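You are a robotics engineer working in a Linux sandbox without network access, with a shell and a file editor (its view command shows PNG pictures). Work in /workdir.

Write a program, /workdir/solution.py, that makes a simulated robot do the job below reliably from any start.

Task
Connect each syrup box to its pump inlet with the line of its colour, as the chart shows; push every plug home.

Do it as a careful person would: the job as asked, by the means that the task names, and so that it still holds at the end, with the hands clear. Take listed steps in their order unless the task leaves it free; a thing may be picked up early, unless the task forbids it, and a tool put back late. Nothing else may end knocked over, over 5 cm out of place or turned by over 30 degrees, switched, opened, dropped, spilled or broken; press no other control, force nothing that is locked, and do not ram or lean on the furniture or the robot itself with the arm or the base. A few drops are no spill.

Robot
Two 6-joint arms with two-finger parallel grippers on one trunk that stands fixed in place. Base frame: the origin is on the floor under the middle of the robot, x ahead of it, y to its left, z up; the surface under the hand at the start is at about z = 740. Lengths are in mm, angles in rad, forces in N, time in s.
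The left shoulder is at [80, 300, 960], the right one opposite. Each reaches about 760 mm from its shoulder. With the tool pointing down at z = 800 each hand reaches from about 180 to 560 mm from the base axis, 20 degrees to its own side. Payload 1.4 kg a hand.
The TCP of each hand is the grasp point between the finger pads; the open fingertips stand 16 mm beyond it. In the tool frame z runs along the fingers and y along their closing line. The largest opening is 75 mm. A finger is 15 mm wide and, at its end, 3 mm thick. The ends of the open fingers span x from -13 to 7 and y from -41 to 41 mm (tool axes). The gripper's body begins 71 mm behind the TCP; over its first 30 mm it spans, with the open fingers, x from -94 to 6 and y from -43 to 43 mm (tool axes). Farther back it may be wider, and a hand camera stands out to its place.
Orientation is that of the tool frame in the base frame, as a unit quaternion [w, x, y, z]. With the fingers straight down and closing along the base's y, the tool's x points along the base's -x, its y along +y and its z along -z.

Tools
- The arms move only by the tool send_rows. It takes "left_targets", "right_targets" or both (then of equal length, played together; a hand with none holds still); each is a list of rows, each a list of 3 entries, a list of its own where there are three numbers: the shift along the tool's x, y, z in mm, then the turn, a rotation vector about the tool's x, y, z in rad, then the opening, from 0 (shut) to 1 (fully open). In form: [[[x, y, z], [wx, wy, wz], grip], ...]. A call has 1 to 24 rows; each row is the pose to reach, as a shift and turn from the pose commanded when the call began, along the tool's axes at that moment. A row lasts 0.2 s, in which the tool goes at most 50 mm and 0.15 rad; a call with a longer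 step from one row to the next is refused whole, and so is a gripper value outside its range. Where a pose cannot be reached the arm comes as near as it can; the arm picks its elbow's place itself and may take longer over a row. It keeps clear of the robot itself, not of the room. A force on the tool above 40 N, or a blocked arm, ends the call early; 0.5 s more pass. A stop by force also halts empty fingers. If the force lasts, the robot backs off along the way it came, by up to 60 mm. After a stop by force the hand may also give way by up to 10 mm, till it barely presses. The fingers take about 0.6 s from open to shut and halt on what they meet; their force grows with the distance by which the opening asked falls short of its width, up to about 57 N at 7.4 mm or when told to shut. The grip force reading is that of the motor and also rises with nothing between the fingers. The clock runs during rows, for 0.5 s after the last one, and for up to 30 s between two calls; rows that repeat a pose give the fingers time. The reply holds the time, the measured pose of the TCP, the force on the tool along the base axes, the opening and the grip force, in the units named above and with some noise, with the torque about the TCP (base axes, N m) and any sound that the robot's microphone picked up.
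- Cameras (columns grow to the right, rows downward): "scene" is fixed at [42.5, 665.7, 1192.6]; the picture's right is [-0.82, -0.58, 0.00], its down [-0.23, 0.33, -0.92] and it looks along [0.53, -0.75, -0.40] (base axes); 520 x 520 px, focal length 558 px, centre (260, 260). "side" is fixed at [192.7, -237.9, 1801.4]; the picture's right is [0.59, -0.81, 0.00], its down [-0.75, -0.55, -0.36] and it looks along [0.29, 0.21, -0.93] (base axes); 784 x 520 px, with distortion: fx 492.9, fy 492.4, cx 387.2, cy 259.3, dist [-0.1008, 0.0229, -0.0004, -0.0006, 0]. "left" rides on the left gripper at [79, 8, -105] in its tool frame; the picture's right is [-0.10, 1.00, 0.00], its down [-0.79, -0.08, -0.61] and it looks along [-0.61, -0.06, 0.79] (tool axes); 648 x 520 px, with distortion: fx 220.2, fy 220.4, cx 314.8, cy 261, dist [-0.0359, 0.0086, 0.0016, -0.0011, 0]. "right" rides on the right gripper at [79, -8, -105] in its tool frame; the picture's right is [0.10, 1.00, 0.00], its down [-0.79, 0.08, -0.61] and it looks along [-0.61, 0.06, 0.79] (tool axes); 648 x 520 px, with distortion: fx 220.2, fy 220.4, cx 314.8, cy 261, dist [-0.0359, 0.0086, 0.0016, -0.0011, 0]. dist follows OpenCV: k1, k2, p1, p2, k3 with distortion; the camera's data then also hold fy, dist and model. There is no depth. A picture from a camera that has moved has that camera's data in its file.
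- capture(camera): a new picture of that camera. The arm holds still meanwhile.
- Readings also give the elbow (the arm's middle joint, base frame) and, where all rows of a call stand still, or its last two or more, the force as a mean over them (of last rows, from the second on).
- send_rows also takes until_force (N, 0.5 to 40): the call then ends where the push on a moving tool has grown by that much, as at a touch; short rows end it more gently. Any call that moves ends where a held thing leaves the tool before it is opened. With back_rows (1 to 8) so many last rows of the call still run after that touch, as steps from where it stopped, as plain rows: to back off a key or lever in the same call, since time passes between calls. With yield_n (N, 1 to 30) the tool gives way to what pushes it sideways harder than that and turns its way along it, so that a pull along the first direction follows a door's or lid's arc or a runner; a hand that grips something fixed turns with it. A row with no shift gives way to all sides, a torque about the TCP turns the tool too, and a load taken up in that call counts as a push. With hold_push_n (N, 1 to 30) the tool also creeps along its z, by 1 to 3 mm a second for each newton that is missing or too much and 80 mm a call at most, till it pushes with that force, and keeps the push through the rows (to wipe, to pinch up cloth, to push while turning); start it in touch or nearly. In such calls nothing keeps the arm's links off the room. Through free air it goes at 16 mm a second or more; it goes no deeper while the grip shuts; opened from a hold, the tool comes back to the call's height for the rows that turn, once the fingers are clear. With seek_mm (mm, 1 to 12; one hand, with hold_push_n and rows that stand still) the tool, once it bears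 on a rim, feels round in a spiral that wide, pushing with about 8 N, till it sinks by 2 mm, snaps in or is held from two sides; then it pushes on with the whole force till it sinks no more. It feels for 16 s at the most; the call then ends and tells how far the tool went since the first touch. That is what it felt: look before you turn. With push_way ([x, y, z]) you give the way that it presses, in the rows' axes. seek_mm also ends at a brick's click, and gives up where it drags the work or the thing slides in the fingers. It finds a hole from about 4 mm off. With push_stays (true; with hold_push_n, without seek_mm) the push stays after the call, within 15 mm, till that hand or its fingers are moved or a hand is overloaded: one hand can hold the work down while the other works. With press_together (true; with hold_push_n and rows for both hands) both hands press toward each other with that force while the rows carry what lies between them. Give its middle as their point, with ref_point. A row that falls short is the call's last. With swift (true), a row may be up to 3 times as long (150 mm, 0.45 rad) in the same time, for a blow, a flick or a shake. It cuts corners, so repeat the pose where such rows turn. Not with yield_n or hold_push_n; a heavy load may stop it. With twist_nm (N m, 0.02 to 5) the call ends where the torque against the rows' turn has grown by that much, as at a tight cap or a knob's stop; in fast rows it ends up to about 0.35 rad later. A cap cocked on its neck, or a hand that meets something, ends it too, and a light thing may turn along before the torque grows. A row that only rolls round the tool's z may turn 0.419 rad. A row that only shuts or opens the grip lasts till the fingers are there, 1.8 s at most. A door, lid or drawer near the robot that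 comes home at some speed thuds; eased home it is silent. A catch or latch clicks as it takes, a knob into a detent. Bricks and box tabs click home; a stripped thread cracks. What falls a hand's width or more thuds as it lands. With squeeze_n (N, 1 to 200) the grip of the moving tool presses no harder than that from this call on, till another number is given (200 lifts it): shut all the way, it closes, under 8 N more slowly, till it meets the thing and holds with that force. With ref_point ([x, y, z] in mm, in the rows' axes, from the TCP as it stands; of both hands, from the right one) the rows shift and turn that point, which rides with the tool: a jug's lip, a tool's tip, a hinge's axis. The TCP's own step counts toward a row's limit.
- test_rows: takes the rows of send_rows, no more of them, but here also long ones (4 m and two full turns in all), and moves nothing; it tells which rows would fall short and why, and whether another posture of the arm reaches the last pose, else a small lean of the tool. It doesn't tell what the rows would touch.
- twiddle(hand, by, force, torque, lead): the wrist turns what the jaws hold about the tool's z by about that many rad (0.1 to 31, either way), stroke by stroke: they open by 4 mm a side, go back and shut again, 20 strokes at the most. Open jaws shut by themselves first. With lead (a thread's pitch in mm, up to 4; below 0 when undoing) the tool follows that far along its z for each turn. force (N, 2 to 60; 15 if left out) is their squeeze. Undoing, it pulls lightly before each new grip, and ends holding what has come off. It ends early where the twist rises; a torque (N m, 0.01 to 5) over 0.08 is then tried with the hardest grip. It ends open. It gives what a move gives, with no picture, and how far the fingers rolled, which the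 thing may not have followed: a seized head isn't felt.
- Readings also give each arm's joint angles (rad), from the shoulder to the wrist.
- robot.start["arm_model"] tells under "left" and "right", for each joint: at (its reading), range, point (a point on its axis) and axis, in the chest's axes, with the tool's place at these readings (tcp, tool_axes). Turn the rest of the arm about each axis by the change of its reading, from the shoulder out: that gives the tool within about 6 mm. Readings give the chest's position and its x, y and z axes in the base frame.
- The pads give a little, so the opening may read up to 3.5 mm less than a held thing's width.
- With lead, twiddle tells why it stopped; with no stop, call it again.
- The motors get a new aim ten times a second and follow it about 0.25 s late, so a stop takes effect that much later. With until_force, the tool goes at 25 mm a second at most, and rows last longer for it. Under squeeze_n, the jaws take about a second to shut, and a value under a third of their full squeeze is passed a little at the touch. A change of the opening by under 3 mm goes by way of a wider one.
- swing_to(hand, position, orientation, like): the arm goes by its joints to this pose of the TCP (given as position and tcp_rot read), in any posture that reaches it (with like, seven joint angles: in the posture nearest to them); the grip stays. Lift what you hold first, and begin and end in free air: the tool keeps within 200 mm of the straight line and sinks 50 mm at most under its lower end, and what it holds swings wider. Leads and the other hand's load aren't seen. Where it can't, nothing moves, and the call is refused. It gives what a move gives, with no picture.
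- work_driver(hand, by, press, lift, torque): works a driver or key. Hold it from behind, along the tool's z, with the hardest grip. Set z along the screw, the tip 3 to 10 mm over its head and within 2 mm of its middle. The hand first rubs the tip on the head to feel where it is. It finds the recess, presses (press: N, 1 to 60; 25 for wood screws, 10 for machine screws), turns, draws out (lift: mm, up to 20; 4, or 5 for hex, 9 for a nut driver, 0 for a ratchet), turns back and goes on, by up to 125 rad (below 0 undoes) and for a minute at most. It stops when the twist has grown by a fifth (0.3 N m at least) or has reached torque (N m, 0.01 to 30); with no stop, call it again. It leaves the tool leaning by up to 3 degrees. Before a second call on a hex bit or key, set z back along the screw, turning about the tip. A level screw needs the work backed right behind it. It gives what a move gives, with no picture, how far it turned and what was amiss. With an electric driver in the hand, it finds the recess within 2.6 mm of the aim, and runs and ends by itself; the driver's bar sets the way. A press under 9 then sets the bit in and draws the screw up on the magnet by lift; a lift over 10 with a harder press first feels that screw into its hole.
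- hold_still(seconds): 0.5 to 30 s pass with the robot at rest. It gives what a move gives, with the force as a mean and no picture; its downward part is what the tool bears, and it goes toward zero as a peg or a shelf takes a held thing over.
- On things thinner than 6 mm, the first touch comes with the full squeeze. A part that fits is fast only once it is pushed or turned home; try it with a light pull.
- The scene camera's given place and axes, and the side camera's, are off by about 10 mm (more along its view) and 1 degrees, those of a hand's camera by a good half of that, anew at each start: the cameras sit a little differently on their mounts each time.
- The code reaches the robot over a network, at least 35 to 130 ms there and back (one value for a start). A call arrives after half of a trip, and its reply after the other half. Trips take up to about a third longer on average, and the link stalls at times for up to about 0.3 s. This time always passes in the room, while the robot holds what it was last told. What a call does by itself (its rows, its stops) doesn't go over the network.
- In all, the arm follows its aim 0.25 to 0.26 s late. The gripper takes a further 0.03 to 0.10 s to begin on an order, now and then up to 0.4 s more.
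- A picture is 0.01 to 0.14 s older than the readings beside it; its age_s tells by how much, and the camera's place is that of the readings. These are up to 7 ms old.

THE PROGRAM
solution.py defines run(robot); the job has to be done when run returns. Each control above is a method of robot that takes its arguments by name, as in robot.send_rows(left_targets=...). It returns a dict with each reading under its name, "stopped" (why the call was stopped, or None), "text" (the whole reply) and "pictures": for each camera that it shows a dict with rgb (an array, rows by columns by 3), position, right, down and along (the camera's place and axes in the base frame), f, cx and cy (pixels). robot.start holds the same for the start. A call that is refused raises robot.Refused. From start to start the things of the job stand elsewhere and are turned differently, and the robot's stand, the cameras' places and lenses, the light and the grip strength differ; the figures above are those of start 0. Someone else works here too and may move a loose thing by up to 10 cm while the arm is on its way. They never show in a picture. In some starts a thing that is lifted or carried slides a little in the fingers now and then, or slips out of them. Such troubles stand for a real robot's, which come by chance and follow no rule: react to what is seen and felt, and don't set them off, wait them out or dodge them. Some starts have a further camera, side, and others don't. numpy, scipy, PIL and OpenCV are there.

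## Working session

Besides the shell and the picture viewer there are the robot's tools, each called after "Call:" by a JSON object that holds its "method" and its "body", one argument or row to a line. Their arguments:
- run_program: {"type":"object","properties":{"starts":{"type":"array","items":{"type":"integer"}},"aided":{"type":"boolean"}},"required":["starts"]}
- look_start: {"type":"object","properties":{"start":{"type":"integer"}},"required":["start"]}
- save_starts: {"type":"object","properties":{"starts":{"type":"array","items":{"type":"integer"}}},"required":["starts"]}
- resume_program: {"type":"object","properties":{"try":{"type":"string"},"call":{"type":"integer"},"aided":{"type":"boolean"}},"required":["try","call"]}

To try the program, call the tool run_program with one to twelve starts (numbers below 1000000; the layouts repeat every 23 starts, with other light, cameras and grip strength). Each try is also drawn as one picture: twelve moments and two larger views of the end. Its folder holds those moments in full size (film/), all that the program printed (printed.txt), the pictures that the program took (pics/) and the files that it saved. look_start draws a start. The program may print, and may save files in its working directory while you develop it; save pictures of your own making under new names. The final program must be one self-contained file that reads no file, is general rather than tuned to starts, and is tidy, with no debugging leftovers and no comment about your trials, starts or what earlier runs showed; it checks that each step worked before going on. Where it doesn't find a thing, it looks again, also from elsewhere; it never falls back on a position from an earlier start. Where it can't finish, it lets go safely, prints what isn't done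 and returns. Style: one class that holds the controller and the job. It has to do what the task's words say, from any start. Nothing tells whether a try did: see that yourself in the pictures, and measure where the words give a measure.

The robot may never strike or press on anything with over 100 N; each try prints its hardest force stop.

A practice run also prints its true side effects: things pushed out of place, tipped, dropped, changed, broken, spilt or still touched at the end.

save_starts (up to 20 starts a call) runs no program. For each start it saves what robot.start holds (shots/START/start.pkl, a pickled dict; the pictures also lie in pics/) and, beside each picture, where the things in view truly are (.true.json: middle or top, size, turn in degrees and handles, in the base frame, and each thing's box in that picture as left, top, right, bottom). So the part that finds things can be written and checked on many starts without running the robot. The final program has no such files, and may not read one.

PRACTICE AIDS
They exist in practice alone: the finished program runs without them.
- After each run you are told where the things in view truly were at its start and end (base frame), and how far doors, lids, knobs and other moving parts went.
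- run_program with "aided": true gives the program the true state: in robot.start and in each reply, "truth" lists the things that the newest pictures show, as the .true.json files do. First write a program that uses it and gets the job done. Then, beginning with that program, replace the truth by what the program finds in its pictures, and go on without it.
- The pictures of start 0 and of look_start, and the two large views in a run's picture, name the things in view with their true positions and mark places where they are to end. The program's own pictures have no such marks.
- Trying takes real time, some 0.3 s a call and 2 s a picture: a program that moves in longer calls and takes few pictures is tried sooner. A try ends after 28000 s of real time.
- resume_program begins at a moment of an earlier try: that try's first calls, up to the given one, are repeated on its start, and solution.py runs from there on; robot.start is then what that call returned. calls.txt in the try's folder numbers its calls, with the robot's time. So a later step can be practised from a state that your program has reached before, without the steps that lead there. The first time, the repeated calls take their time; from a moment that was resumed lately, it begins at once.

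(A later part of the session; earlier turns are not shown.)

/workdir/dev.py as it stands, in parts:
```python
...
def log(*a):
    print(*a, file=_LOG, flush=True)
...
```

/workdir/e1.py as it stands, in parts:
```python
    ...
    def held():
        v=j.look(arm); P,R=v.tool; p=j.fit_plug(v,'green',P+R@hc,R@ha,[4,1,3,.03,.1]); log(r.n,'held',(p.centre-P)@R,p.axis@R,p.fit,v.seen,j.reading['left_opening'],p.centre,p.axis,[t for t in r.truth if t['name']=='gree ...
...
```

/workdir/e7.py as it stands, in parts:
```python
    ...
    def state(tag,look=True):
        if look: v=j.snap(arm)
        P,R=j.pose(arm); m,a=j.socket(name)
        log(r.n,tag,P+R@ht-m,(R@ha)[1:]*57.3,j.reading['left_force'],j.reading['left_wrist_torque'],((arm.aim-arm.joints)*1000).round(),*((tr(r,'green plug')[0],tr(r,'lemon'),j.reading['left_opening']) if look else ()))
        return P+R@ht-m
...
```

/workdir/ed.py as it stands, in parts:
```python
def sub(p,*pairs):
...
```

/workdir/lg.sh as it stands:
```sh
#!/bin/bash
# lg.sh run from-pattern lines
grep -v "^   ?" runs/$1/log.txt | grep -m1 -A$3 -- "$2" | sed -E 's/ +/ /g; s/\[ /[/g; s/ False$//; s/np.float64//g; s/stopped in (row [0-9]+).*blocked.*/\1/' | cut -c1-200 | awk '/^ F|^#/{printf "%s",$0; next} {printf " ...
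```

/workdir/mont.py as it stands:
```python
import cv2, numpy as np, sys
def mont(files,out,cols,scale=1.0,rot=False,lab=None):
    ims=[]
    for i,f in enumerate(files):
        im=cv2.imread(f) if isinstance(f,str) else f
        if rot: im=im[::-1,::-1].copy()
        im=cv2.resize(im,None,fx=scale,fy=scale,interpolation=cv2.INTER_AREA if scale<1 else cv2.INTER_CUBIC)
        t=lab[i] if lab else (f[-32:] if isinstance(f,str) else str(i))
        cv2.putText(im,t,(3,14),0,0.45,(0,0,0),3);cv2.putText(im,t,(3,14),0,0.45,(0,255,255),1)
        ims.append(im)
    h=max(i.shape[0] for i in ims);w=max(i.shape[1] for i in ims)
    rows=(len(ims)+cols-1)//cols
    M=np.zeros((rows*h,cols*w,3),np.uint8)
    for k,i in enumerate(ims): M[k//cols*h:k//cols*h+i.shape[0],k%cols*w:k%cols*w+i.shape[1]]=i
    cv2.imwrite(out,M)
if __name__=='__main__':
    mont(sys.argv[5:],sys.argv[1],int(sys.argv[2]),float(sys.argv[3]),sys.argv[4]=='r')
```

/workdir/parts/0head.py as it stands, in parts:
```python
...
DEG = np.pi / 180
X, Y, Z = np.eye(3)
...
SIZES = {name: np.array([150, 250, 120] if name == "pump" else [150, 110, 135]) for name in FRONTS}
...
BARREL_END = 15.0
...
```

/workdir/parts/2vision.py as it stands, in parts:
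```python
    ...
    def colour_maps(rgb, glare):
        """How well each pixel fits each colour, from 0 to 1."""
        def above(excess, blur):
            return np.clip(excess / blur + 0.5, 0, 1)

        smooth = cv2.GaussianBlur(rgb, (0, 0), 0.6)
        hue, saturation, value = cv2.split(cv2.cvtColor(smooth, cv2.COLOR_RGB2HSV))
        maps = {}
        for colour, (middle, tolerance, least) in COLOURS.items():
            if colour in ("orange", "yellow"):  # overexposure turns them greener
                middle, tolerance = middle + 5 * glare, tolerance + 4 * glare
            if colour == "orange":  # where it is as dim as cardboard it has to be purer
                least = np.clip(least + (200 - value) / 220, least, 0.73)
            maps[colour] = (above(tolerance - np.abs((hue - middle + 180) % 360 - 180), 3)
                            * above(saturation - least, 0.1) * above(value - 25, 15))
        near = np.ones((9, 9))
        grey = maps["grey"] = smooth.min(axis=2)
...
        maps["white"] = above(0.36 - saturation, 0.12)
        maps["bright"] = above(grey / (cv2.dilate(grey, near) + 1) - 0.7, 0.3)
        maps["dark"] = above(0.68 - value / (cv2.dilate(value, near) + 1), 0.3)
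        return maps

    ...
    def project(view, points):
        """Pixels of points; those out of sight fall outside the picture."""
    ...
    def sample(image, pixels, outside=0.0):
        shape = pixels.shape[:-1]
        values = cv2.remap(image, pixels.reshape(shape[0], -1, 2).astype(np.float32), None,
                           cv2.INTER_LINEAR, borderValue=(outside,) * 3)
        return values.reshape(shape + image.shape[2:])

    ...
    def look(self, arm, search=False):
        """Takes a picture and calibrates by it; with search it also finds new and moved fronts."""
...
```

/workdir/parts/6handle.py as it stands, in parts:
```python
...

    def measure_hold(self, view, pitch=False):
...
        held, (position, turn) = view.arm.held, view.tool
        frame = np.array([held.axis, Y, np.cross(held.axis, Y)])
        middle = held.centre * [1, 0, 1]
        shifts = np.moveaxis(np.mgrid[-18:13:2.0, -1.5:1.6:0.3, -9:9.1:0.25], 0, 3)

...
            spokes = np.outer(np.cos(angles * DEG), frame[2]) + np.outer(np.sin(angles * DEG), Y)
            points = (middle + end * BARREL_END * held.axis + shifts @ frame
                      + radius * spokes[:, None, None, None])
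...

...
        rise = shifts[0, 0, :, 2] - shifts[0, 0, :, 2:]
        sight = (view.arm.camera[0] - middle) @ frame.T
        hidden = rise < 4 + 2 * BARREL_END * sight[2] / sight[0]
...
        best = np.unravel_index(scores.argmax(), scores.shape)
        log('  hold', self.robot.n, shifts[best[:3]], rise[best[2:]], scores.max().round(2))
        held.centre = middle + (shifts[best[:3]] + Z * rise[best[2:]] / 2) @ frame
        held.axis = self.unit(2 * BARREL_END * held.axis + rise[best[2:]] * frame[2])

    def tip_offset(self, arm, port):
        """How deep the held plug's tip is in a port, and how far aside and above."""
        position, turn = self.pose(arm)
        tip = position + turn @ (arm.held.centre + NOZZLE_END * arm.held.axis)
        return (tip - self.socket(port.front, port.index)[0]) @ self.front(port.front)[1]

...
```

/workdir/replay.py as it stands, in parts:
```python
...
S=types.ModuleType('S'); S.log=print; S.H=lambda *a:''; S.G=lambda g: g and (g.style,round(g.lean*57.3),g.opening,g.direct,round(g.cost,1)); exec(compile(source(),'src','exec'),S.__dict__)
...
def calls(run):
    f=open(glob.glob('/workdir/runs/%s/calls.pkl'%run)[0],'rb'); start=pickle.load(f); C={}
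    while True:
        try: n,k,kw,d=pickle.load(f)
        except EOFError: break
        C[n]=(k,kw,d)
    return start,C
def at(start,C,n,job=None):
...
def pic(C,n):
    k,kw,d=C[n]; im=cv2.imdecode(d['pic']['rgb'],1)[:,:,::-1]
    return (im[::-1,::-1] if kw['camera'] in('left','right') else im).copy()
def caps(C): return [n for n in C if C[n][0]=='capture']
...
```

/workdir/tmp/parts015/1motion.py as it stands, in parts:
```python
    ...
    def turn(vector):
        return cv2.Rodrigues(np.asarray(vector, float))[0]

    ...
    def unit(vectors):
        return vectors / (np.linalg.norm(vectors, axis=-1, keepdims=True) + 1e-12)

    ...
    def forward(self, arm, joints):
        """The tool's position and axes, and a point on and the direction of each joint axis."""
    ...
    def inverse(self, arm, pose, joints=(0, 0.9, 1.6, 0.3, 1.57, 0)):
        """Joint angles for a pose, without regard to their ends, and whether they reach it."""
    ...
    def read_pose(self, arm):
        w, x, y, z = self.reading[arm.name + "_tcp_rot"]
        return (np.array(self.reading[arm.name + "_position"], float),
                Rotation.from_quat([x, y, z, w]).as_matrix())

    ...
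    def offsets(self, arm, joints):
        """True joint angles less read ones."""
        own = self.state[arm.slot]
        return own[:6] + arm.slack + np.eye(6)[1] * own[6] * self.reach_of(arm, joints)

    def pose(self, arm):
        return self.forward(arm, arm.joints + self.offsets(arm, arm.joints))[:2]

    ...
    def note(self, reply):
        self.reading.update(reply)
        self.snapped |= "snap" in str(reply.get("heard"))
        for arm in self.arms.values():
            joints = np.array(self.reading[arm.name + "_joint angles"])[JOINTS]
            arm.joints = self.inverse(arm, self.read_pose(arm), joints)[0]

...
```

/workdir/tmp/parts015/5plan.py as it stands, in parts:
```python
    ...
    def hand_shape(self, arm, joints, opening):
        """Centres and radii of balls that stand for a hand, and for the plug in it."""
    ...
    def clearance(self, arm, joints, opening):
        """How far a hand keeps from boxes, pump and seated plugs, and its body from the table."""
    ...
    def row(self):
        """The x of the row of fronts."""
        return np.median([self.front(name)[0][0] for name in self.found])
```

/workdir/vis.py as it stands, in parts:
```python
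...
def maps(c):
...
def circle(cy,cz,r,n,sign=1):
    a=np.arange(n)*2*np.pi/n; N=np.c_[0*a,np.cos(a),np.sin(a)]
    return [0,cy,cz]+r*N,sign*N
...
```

View /workdir/tmp/a.jpg

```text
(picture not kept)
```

```bash
cd /workdir && cat > /tmp/p.py <<'EOF'
from ed import sub
sub('6handle.py',('    def measure_hold','    def tip_offset'),'''    def measure_hold(self, view, pitch=False):
        """Finds how the plug lies between the fingers. Its barrel's rear face shows as a disc
        of deep colour; for its pitch, its front rim has to stand before a socket's pale ring."""
        held, (position, turn) = view.arm.held, view.tool
        frame = np.array([held.axis, Y, np.cross(held.axis, Y)])
        middle = held.centre * [1, 0, 1]
        shifts = np.moveaxis(np.mgrid[-18:13:2.0, -1.5:1.6:0.3, -9:9.1:0.25], 0, 3)

        def rim(name, end, angles, radius):
            spokes = np.outer(np.cos(angles * DEG), frame[2]) + np.outer(np.sin(angles * DEG), Y)
            points = (middle + end * BARREL_END * held.axis + shifts @ frame
                      + radius * spokes[:, None, None, None])
            return self.sample(view.maps[name], self.project(view, position + points @ turn.T))

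        inner, outer = (rim("pale", -1, np.linspace(-145, 145, 24), r) for r in (7.9, 9.3))
        rear = np.tanh((outer - inner) / 0.9).mean(axis=0)
        inner, outer = (rim("grey", 1, np.linspace(-49, 49, 11), r) for r in (8.0, 9.6))
        inner, outer = np.array([inner, outer]) / (np.percentile(outer, 95) + 1)
        front = (np.tanh((outer - inner) / 0.4) - 4 * np.clip(inner - 0.5, 0, 1)).mean(axis=0)
        rise = shifts[0, 0, :, 2] - shifts[0, 0, :, 2:]
        sight = (view.arm.camera[0] - middle) @ frame.T
        hidden = rise < 4 + 2 * BARREL_END * sight[2] / sight[0]
        scores = (rear[..., None] + 0.4 * pitch * np.where(hidden, 0.1, front[:, :, None])
                  - 0.01 * np.abs(rise) - np.abs(shifts) @ [[0.015], [0], [0.005]])
        best = np.unravel_index(scores.argmax(), scores.shape)
        log('  hold', self.robot.n, shifts[best[:3]], rise[best[2:]], scores.max().round(2))
        held.centre = middle + (shifts[best[:3]] + Z * rise[best[2:]] / 2) @ frame
        held.axis = self.unit(2 * BARREL_END * held.axis + rise[best[2:]] * frame[2])

''')
sub('2vision.py','''        maps["white"] =''','''        maps["pale"] = np.log((grey + 12) ** 2 / (value + 12))
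        maps["white"] =''')
EOF
grep -c '"pale"' parts/2vision.py || python3 /tmp/p.py; python3 t_hold6.py '015*'
cat > /tmp/v.py <<'EOF'
from replay import *
for run,a,b in (('015_start1',323,328),('015_start16',244,249),('015_start2',456,460),('015_start8',280,284),('015_start8',327,331)):
    s,C=calls(run); j,arm=at(s,C,max(n for n in caps(C) if n<a))
    for n in range(a,b):
        k,kw,d=C[n]; h='left' if 'left_targets' in kw else 'right'
        print(run,n,k,len(kw.get(h+'_targets',[])),d[h+'_position'],d[h+'_force'],d[h+'_opening'],d.get('stopped'))
    print({n:j.front(n)[0][:2].round() for n in j.found})
EOF
python3 /tmp/v.py; for x in "015_start1 62" "015_start10 238" "015_start10 371" "015_start2 94"; do set -- $x; ./lg.sh $1 "HANDLE $2" 3; done
```

```text
0
med [ 2.17  0.13  0.74  2.53  0.17  0.77  2.56  0.23  0.12 -1.55]
std [2.47 0.65 1.6  2.5  0.71 1.49 2.5  0.65 0.99 2.94]
>1.5 [47  4 26 49  7 16 51  5 13 43] 115
015_start1 323 send_rows 6 [393.4, -57.1, 772.1] [-0.6, -0.5, 2.0] 25.9 None
015_start1 324 send_rows 2 [393.4, -57.3, 772.0] [-0.4, 0.4, 3.0] 16.3 None
015_start1 325 send_rows 7 [392.7, -53.9, 807.5] [0.3, -0.4, -1.8] 16.3 None
015_start1 326 send_rows 17 [456.0, 125.1, 827.2] [2.9, -4.3, -1.9] 16.3 None
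015_start1 327 send_rows 9 [402.1, 80.0, 811.3] [2.0, -1.2, 2.0] 16.3 None
{'yellow': array([530., 359.]), 'green': array([ 533., -294.]), 'pump': array([531., 162.]), 'blue': array([534., -35.]), 'red': array([528., 484.]), 'orange': array([ 535., -161.])}
015_start16 244 send_rows 6 [386.8, -94.3, 768.9] [-0.1, 0.3, 0.7] 26.4 None
015_start16 245 send_rows 2 [387.0, -94.5, 768.9] [-0.8, 0.4, 2.5] 16.4 None
015_start16 246 send_rows 8 [390.2, -96.0, 813.4] [0.4, -0.6, -2.4] 16.4 None
015_start16 247 send_rows 21 [452.1, 75.2, 815.0] [-2.8, -1.1, 0.7] 16.4 None
015_start16 248 send_rows 10 [425.4, 62.1, 804.2] [1.0, -2.8, 1.6] 16.4 None
{'yellow': array([536., 327.]), 'green': array([ 538., -322.]), 'pump': array([543., 130.]), 'blue': array([549., -68.]), 'red': array([528., 454.]), 'orange': array([ 551., -191.])}
015_start2 456 send_rows 2 [440.7, 147.2, 757.1] [0.0, -1.4, 4.0] 16.5 None
015_start2 457 send_rows 7 [435.9, 146.2, 797.1] [-0.1, 0.3, -2.0] 16.5 None
015_start2 458 send_rows 20 [446.2, 305.3, 797.9] [2.1, -6.5, 0.2] 16.6 None
015_start2 459 send_rows 20 [431.8, 154.5, 795.0] [0.2, 1.7, 1.7] 16.6 None
{'yellow': array([551., 209.]), 'green': array([ 536., -437.]), 'pump': array([552.,  12.]), 'blue': array([ 552., -185.]), 'red': array([536., 336.]), 'orange': array([ 552., -310.])}
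015_start8 280 send_rows 2 [452.7, 160.2, 759.5] [-2.8, -0.8, 8.8] 16.7 None
015_start8 281 send_rows 7 [445.6, 160.3, 792.4] [2.9, -2.4, -2.2] 16.5 None
015_start8 282 send_rows 18 [416.8, 170.4, 789.7] [-1.3, -2.5, 0.8] 16.6 None
015_start8 283 send_rows 19 [431.0, 178.4, 788.7] [0.0, 0.7, 0.7] 16.2 None
{'yellow': array([499., 177.]), 'green': array([ 497., -470.]), 'pump': array([506., -20.]), 'blue': array([ 513., -218.]), 'red': array([495., 302.]), 'orange': array([ 517., -342.])}
015_start8 327 send_rows 2 [431.3, 171.6, 757.2] [1.1, -1.7, 8.2] 16.5 None
015_start8 328 send_rows 8 [428.1, 169.1, 793.2] [0.3, 0.5, -1.4] 16.5 None
015_start8 329 send_rows 18 [409.8, 174.1, 788.5] [0.3, -1.1, 1.2] 16.5 None
015_start8 330 send_rows 19 [410.7, 177.0, 782.4] [-0.1, -0.3, 1.4] 16.5 None
{'yellow': array([498., 178.]), 'green': array([ 513., -461.]), 'pump': array([505., -19.]), 'blue': array([ 512., -217.]), 'red': array([493., 303.]), 'orange': array([ 517., -341.])}

HANDLE 62 90.6 yellow pump ('left', 1, 40) lean10 sk13 o35 direct 0.8
 look_for 66 [(array([-5.8 , 10.4 , 0.02]), -87, (1.05), (0.1))]
 clasp 69 ('left', 1, 40) lean10 sk0 o33 direct 0.3 -3.0 [2.19 1.49 4.82] width 0.2
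 PICK FAILED

HANDLE 238 336.6 yellow yellow ('left', 1, 40) lean-10 sk0 o33 direct 0.3
 look_for 240 [(array([0.41, 0.38, -0.45]), 72, (1.38), (0.83))]
 clasp 243 ('left', 1, 40) lean-10 sk0 o33 direct 0.3 -3.0 [1.17 -19.58 20.81] width 0.0
 PICK FAILED

HANDLE 371 536.4 yellow yellow ('left', 1, 40) lean-10 sk-13 o35 direct 2.8
 look_for 373 [(array([0.25, 0.54, -0.37]), 75, (1.34), (0.77))]
 clasp 376 ('left', 1, 40) lean-10 sk-13 o35 direct 2.8 -3.0 [-4.38 -26.76 24.82] width 0.0
 PICK FAILED

HANDLE 94 134.1 green pump ('right', 1, 40) lean0 sk0 o33 direct 0.0
 look_for 97 [(array([-6.82, 17.16, 0.44]), 90, (1.4), (0.83))]
 PICK FAILED
HANDLE 102 152.3 orange pump ('left', 1, 40) lean0 sk0 o33 direct 0.0
```

```bash
cd /workdir && cat > /tmp/v.py <<'EOF'
from replay import *
for run,ns in (('015_start10',(241,242,374,375)),('015_start8',(282,329)),('015_start1',(326,)),('015_start16',(247,)),('015_start2',(458,))):
    s,C=calls(run)
    for n in ns:
        j,arm=at(s,C,max(m for m in caps(C) if m<n)); j.look(arm)
        m0=max(m for m in caps(C) if m<n); P,R=j.forward(arm,arm.aim)[:2]
        for m in range(m0+1,n+1):
            k,kw,d=C[m]; row=kw[arm.name+'_targets'][-1]; P=P+R@row[0]; R=R@j.turn(row[1])
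        j.note(d); aim=j.inverse(arm,(P,R),arm.joints)[0]
        print(run,n,'cmd',P,'at',d[arm.name+'_position'],'F',d[arm.name+'_force'],'\n   q',arm.joints,'aim-q',aim-arm.joints,'clear',round(j.clearance(arm,arm.joints,d[arm.name+'_opening']),1),'lead',arm.lead.mean(0)*1000,'off',j.offsets(arm,arm.joints))
print(arm.limits)
ims=[]
for run,ns in (('015_start10',(236,240,373)),('015_start8',(277,324)),('015_start1',(66,320)),('015_start16',(241,))):
    s,C=calls(run); cs=caps(C)
    for n in ns:
        n=min(cs,key=lambda m:abs(m-n)); ims.append((pic(C,n),run[4:]+' %d'%n))
mont([i[0] for i in ims],'tmp/a.jpg',4,0.72,lab=[i[1] for i in ims])
EOF
python3 /tmp/v.py
```

```text
015_start10 241 cmd [450.28 225.47 770.52] at [447.9, 217.5, 782.2] F [-2.0, -2.6, 3.1] 
   q [0.4  0.65 1.84 0.62 2.29 1.73] aim-q [-0.01  0.04 -0.   -0.03  0.02 -0.01] clear 6.8 lead [ -4.     4.87 -11.14  -3.26   5.99  -1.03] off [ 0.03  0.   -0.01 -0.03 -0.01 -0.01]
015_start10 242 cmd [469.58 218.45 749.29] at [460.2, 219.4, 773.5] F [-13.2, -3.6, 11.1] 
   q [0.42 0.71 1.82 0.58 2.38 1.77] aim-q [-0.03  0.06 -0.03 -0.07 -0.07 -0.02] clear 7.4 lead [ -4.     4.87 -11.14  -3.26   5.99  -1.03] off [ 0.03  0.   -0.01 -0.03 -0.01 -0.01]
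015_start10 374 cmd [466.38 224.43 782.16] at [448.7, 224.6, 783.8] F [-8.6, -3.1, 4.8] 
   q [0.38 0.58 1.98 0.39 2.27 1.47] aim-q [-0.02  0.03 -0.03 -0.05 -0.    0.  ] clear 7.0 lead [-3.71 -0.92 -9.89 -3.41 -1.44 -3.71] off [ 0.03 -0.   -0.01 -0.03 -0.01 -0.01]
015_start10 375 cmd [469.41 218.9  750.68] at [466.6, 220.9, 773.5] F [-14.2, -4.9, 14.0] 
   q [0.4  0.64 1.96 0.3  2.34 1.48] aim-q [-0.03  0.06 -0.02 -0.04 -0.09 -0.03] clear 9.5 lead [-3.71 -0.92 -9.89 -3.41 -1.44 -3.71] off [ 0.03 -0.   -0.01 -0.03 -0.01 -0.01]
015_start8 282 cmd [399.68 161.13 794.1 ] at [416.8, 170.4, 789.7] F [-1.3, -2.5, 0.8] 
   q [ 0.45  0.37  2.39 -0.29  1.89  0.34] aim-q [ 0.02 -0.05  0.03  0.04 -0.04  0.02] clear 49.2 lead [ -0.34  -7.96  -4.93  17.45 -30.    -8.67] off [-0.06  0.    0.    0.01 -0.03 -0.04]
015_start8 329 cmd [393.92 163.54 796.29] at [409.8, 174.1, 788.5] F [0.3, -1.1, 1.2] 
   q [ 0.45  0.36  2.41 -0.28  1.9   0.35] aim-q [ 0.02 -0.07  0.05  0.02 -0.04  0.01] clear 49.8 lead [  9.4  -30.01  11.6   19.24 -30.   -13.11] off [-0.06  0.    0.    0.01 -0.03 -0.03]
015_start1 326 cmd [457.81 153.03 832.46] at [456.0, 125.1, 827.2] F [2.9, -4.3, -1.9] 
   q [ 0.47  0.37  2.23 -0.25  1.79  0.29] aim-q [-0.03 -0.03  0.02  0.02  0.09  0.01] clear 51.7 lead [-1.82 -4.87 -2.73 -2.13 -1.04  2.22] off [-0.02  0.    0.    0.08 -0.02  0.06]
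015_start16 247 cmd [461.61  92.91 810.92] at [452.1, 75.2, 815.0] F [-2.8, -1.1, 0.7] 
   q [ 0.56  0.47  2.1  -0.14  1.81  0.52] aim-q [-0.02  0.02 -0.02  0.02  0.06 -0.03] clear 21.0 lead [  1.63   5.02 -13.98  -1.41  -7.81  -1.12] off [-0.04  0.    0.01  0.04  0.01 -0.07]
015_start2 458 cmd [433.68 328.17 789.71] at [446.2, 305.3, 797.9] F [2.1, -6.5, 0.2] 
   q [-0.06  0.35  2.34 -0.21  1.46 -0.01] aim-q [-0.03  0.    0.03  0.    0.07 -0.03] clear 60.2 lead [  1.86 -14.43  12.97   2.13  -3.61  -0.8 ] off [ 0.01 -0.01  0.01 -0.04  0.02  0.02]
[[-2.58 -1.54  0.03 -1.54  0.03 -2.06]
 [ 3.02  2.06  3.05  1.54  3.11  2.06]]
```

View /workdir/tmp/a.jpg

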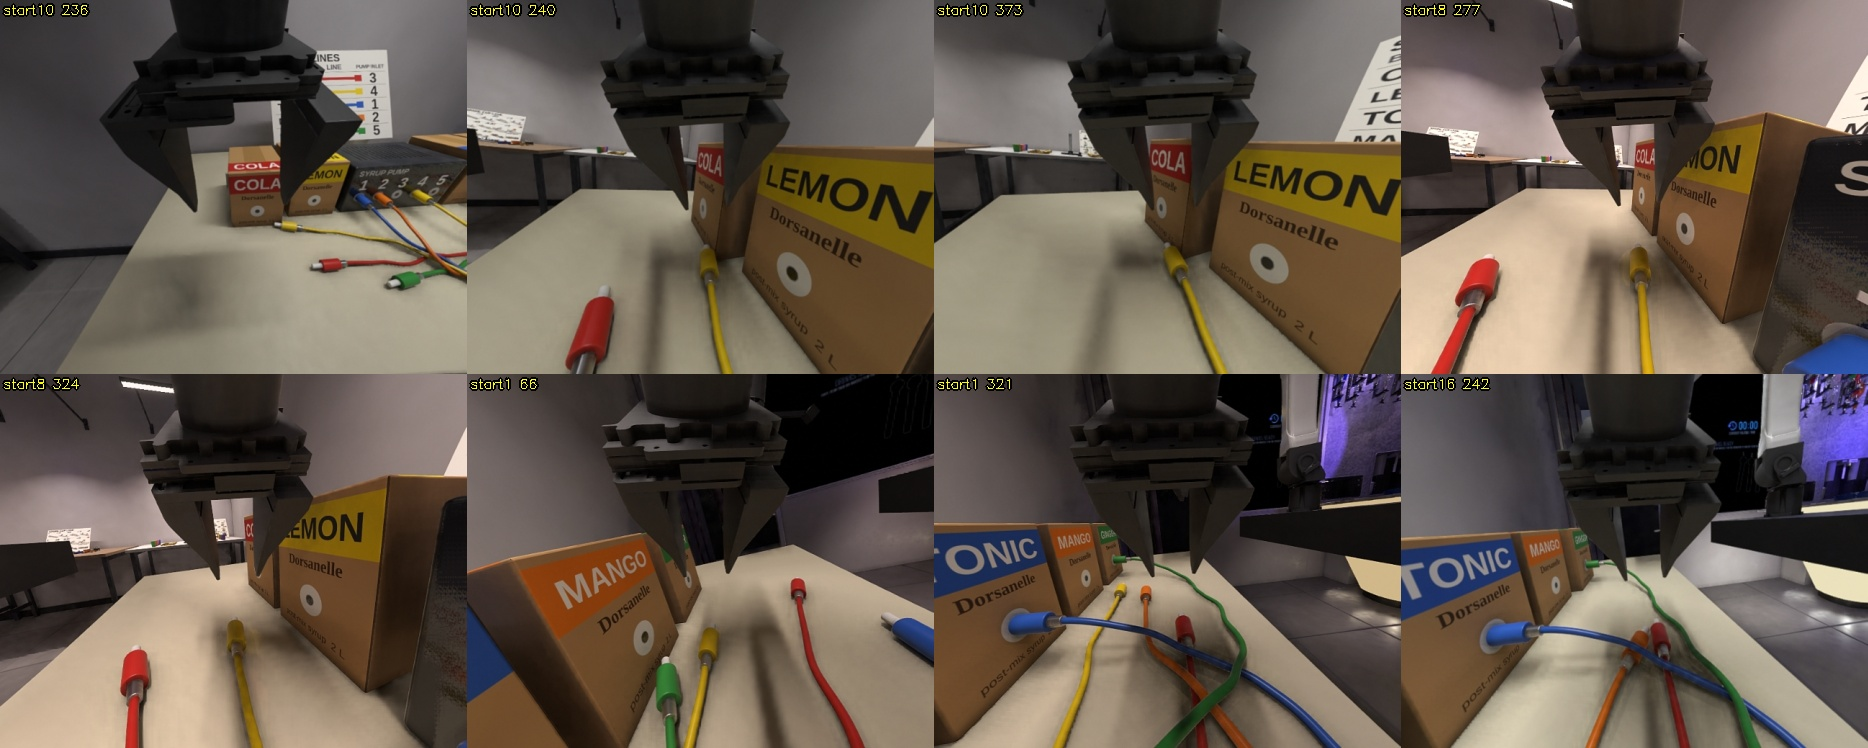

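```bash
cd /workdir && cat > /tmp/v.py <<'EOF'
from replay import *
s,C=calls('015_start10')
for n in (241,242,374,375):
    j,arm=at(s,C,max(m for m in caps(C) if m<n)); j.look(arm); d=C[n][2]; j.note(d)
    P,R=j.pose(arm); F=np.array(d['left_force']); T=np.array(d['left_wrist_torque'])*1000
    print(n,'P',P,'F',F,'T',T,'Ftool',F@R,'line pt tool',np.cross(F,T)/(F@F)@R, {k:j.state[j.slots[k]] for k in ('yellow','red')})
    c,r=j.hand_shape(arm,arm.joints,d['left_opening'])
    for name in ('yellow','red'):
        foot,ax=j.front(name); out=np.abs((c-foot)@ax-S.SIZES[name]*[.5,0,.5])-S.SIZES[name]/2
        g=np.linalg.norm(np.maximum(out,0),axis=1)-r; i=g.argmin(); print('  ',name,g[i].round(1),(c[i]-P)@R,c[i],'edge in tool',[((foot+ax@[0,y,135]-P)@R).round() for y in (-55,0,55)])
print([(t['name'],t['centre'],t.get('yaw'),t.get('size')) for n in (240,246,373,379) for t in C[min(caps(C),key=lambda m:abs(m-n))][2]['truth'] if 'ola' in t['name'].lower() or 'emon' in t['name'].lower()])
EOF
python3 /tmp/v.py
```

```text
241 P [453.22 200.37 783.3 ] F [-2.  -2.6  3.1] T [ 260. -280.  -30.] Ftool [ 0.3   0.56 -4.47] line pt tool [-73.16 -41.52 -10.17] {'yellow': array([502.76, 147.1 ,  -0.02]), 'red': array([482.99, 277.93,  -0.03])}
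   yellow 24.5 [-71.91 -37.63 -47.27] [483.97 216.11 870.65] edge in tool [array([  17.,  -94., -116.]), array([-25., -78., -84.]), array([-67., -62., -52.])]
   red 6.8 [-71.91 -37.63 -47.27] [483.97 216.11 870.65] edge in tool [array([-79., -34., -48.]), array([-121.,  -18.,  -16.]), array([-163.,   -2.,   16.])]
242 P [465.23 201.93 774.38] F [-13.2  -3.6  11.1] T [  710. -1320.   110.] Ftool [ -3.86   8.95 -14.67] line pt tool [-70.34 -46.02  -9.57] {'yellow': array([502.76, 147.1 ,  -0.02]), 'red': array([482.99, 277.93,  -0.03])}
   yellow 16.0 [  6.   -19.05  16.  ] [488.09 201.68 762.87] edge in tool [array([   6.,  -88., -126.]), array([-34., -72., -91.]), array([-73., -56., -56.])]
   red 7.4 [-13.   -19.05  16.  ] [489.86 215.29 776.01] edge in tool [array([-86., -28., -51.]), array([-126.,  -13.,  -16.]), array([-165.,    3.,   19.])]
374 P [453.51 207.4  786.3 ] F [-8.6 -3.1  4.8] T [ 470. -700.  -50.] Ftool [ 1.49  5.27 -8.75] line pt tool [-66.36 -31.38 -30.18] {'yellow': array([502.62, 146.71,  -0.03]), 'red': array([483.73, 278.43,  -0.03])}
   yellow 22.5 [-71.91 -38.53 -47.27] [487.15 216.32 873.93] edge in tool [array([  13., -109., -107.]), array([-27., -85., -78.]), array([-67., -60., -49.])]
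   red 7.0 [-71.91 -38.53 -47.27] [487.15 216.32 873.93] edge in tool [array([-76., -31., -46.]), array([-116.,   -6.,  -17.]), array([-156.,   18.,   12.])]
375 P [471.06 203.11 776.1 ] F [-14.2  -4.9  14. ] T [  880. -1480.   190.] Ftool [ -3.13   6.97 -19.06] line pt tool [-76.14 -35.8   -0.57] {'yellow': array([502.62, 146.71,  -0.03]), 'red': array([483.73, 278.43,  -0.03])}
   yellow 9.5 [  6.  -20.3  16. ] [494.63 198.07 765.02] edge in tool [array([   3.,  -99., -115.]), array([-36., -74., -85.]), array([-74., -49., -54.])]
   red 11.7 [-13.  -20.3  16. ] [498.75 211.25 778.06] edge in tool [array([-84., -20., -53.]), array([-123.,    4.,  -22.]), array([-161.,   29.,    9.])]
[('cola syrup box', [548.0, 289.0, 807.0], -91.0, [110.0, 150.0, 135.0]), ('cola syrup box', [549.0, 290.0, 807.0], -91.0, [110.0, 150.0, 135.0]), ('cola syrup box', [549.0, 290.0, 807.0], -91.0, [110.0, 150.0, 135.0]), ('cola syrup box', [554.0, 293.0, 807.0], -90.0, [110.0, 150.0, 135.0])]
```

```bash
cd /workdir && cat > /tmp/v.py <<'EOF'
from replay import *
ims=[]
for run in ('015_start10','015_start2','015_start7'):
    s,C=calls(run); j,arm=at(s,C,caps(C)[0]); p=s['pictures']['scene']; j.reading=dict(s)
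    for h in ('left','right'):
        arm=j.arms[h]; P,R=j.read_pose(arm); half=37.5
        E=np.vstack([np.linspace((-13, half + 3, 16), (-94, half + 28, -71), 12),np.linspace((6, half + 3, 16), (8, half + 31, -62), 8)]); E=np.vstack([E,E*[1,-1,1]])
        def pr(X):
            L=(P+X@R.T-p['position'])@np.c_[p['right'],p['down'],p['along']]; return L[:,:2]/L[:,2:]*p['f']+[p['cx'],p['cy']]
        q=pr(E); c=q.mean(0); r=np.abs(q-c).max()*1.4; k=300/r
        im=cv2.warpAffine((255*(np.array(p['rgb'])[:,:,::-1]/255)**.55).astype('u1'),np.array([[k,0,300-k*c[0]],[0,k,300-k*c[1]]]),(600,600),flags=cv2.INTER_CUBIC)
        for u in (q-c)*k+300: cv2.circle(im,tuple(u.astype(int)),2,(255,0,255),-1)
        ims.append(im)
mont(ims,'tmp/a.jpg',3,1)
EOF
python3 /tmp/v.py
```

```text
(no output)
```

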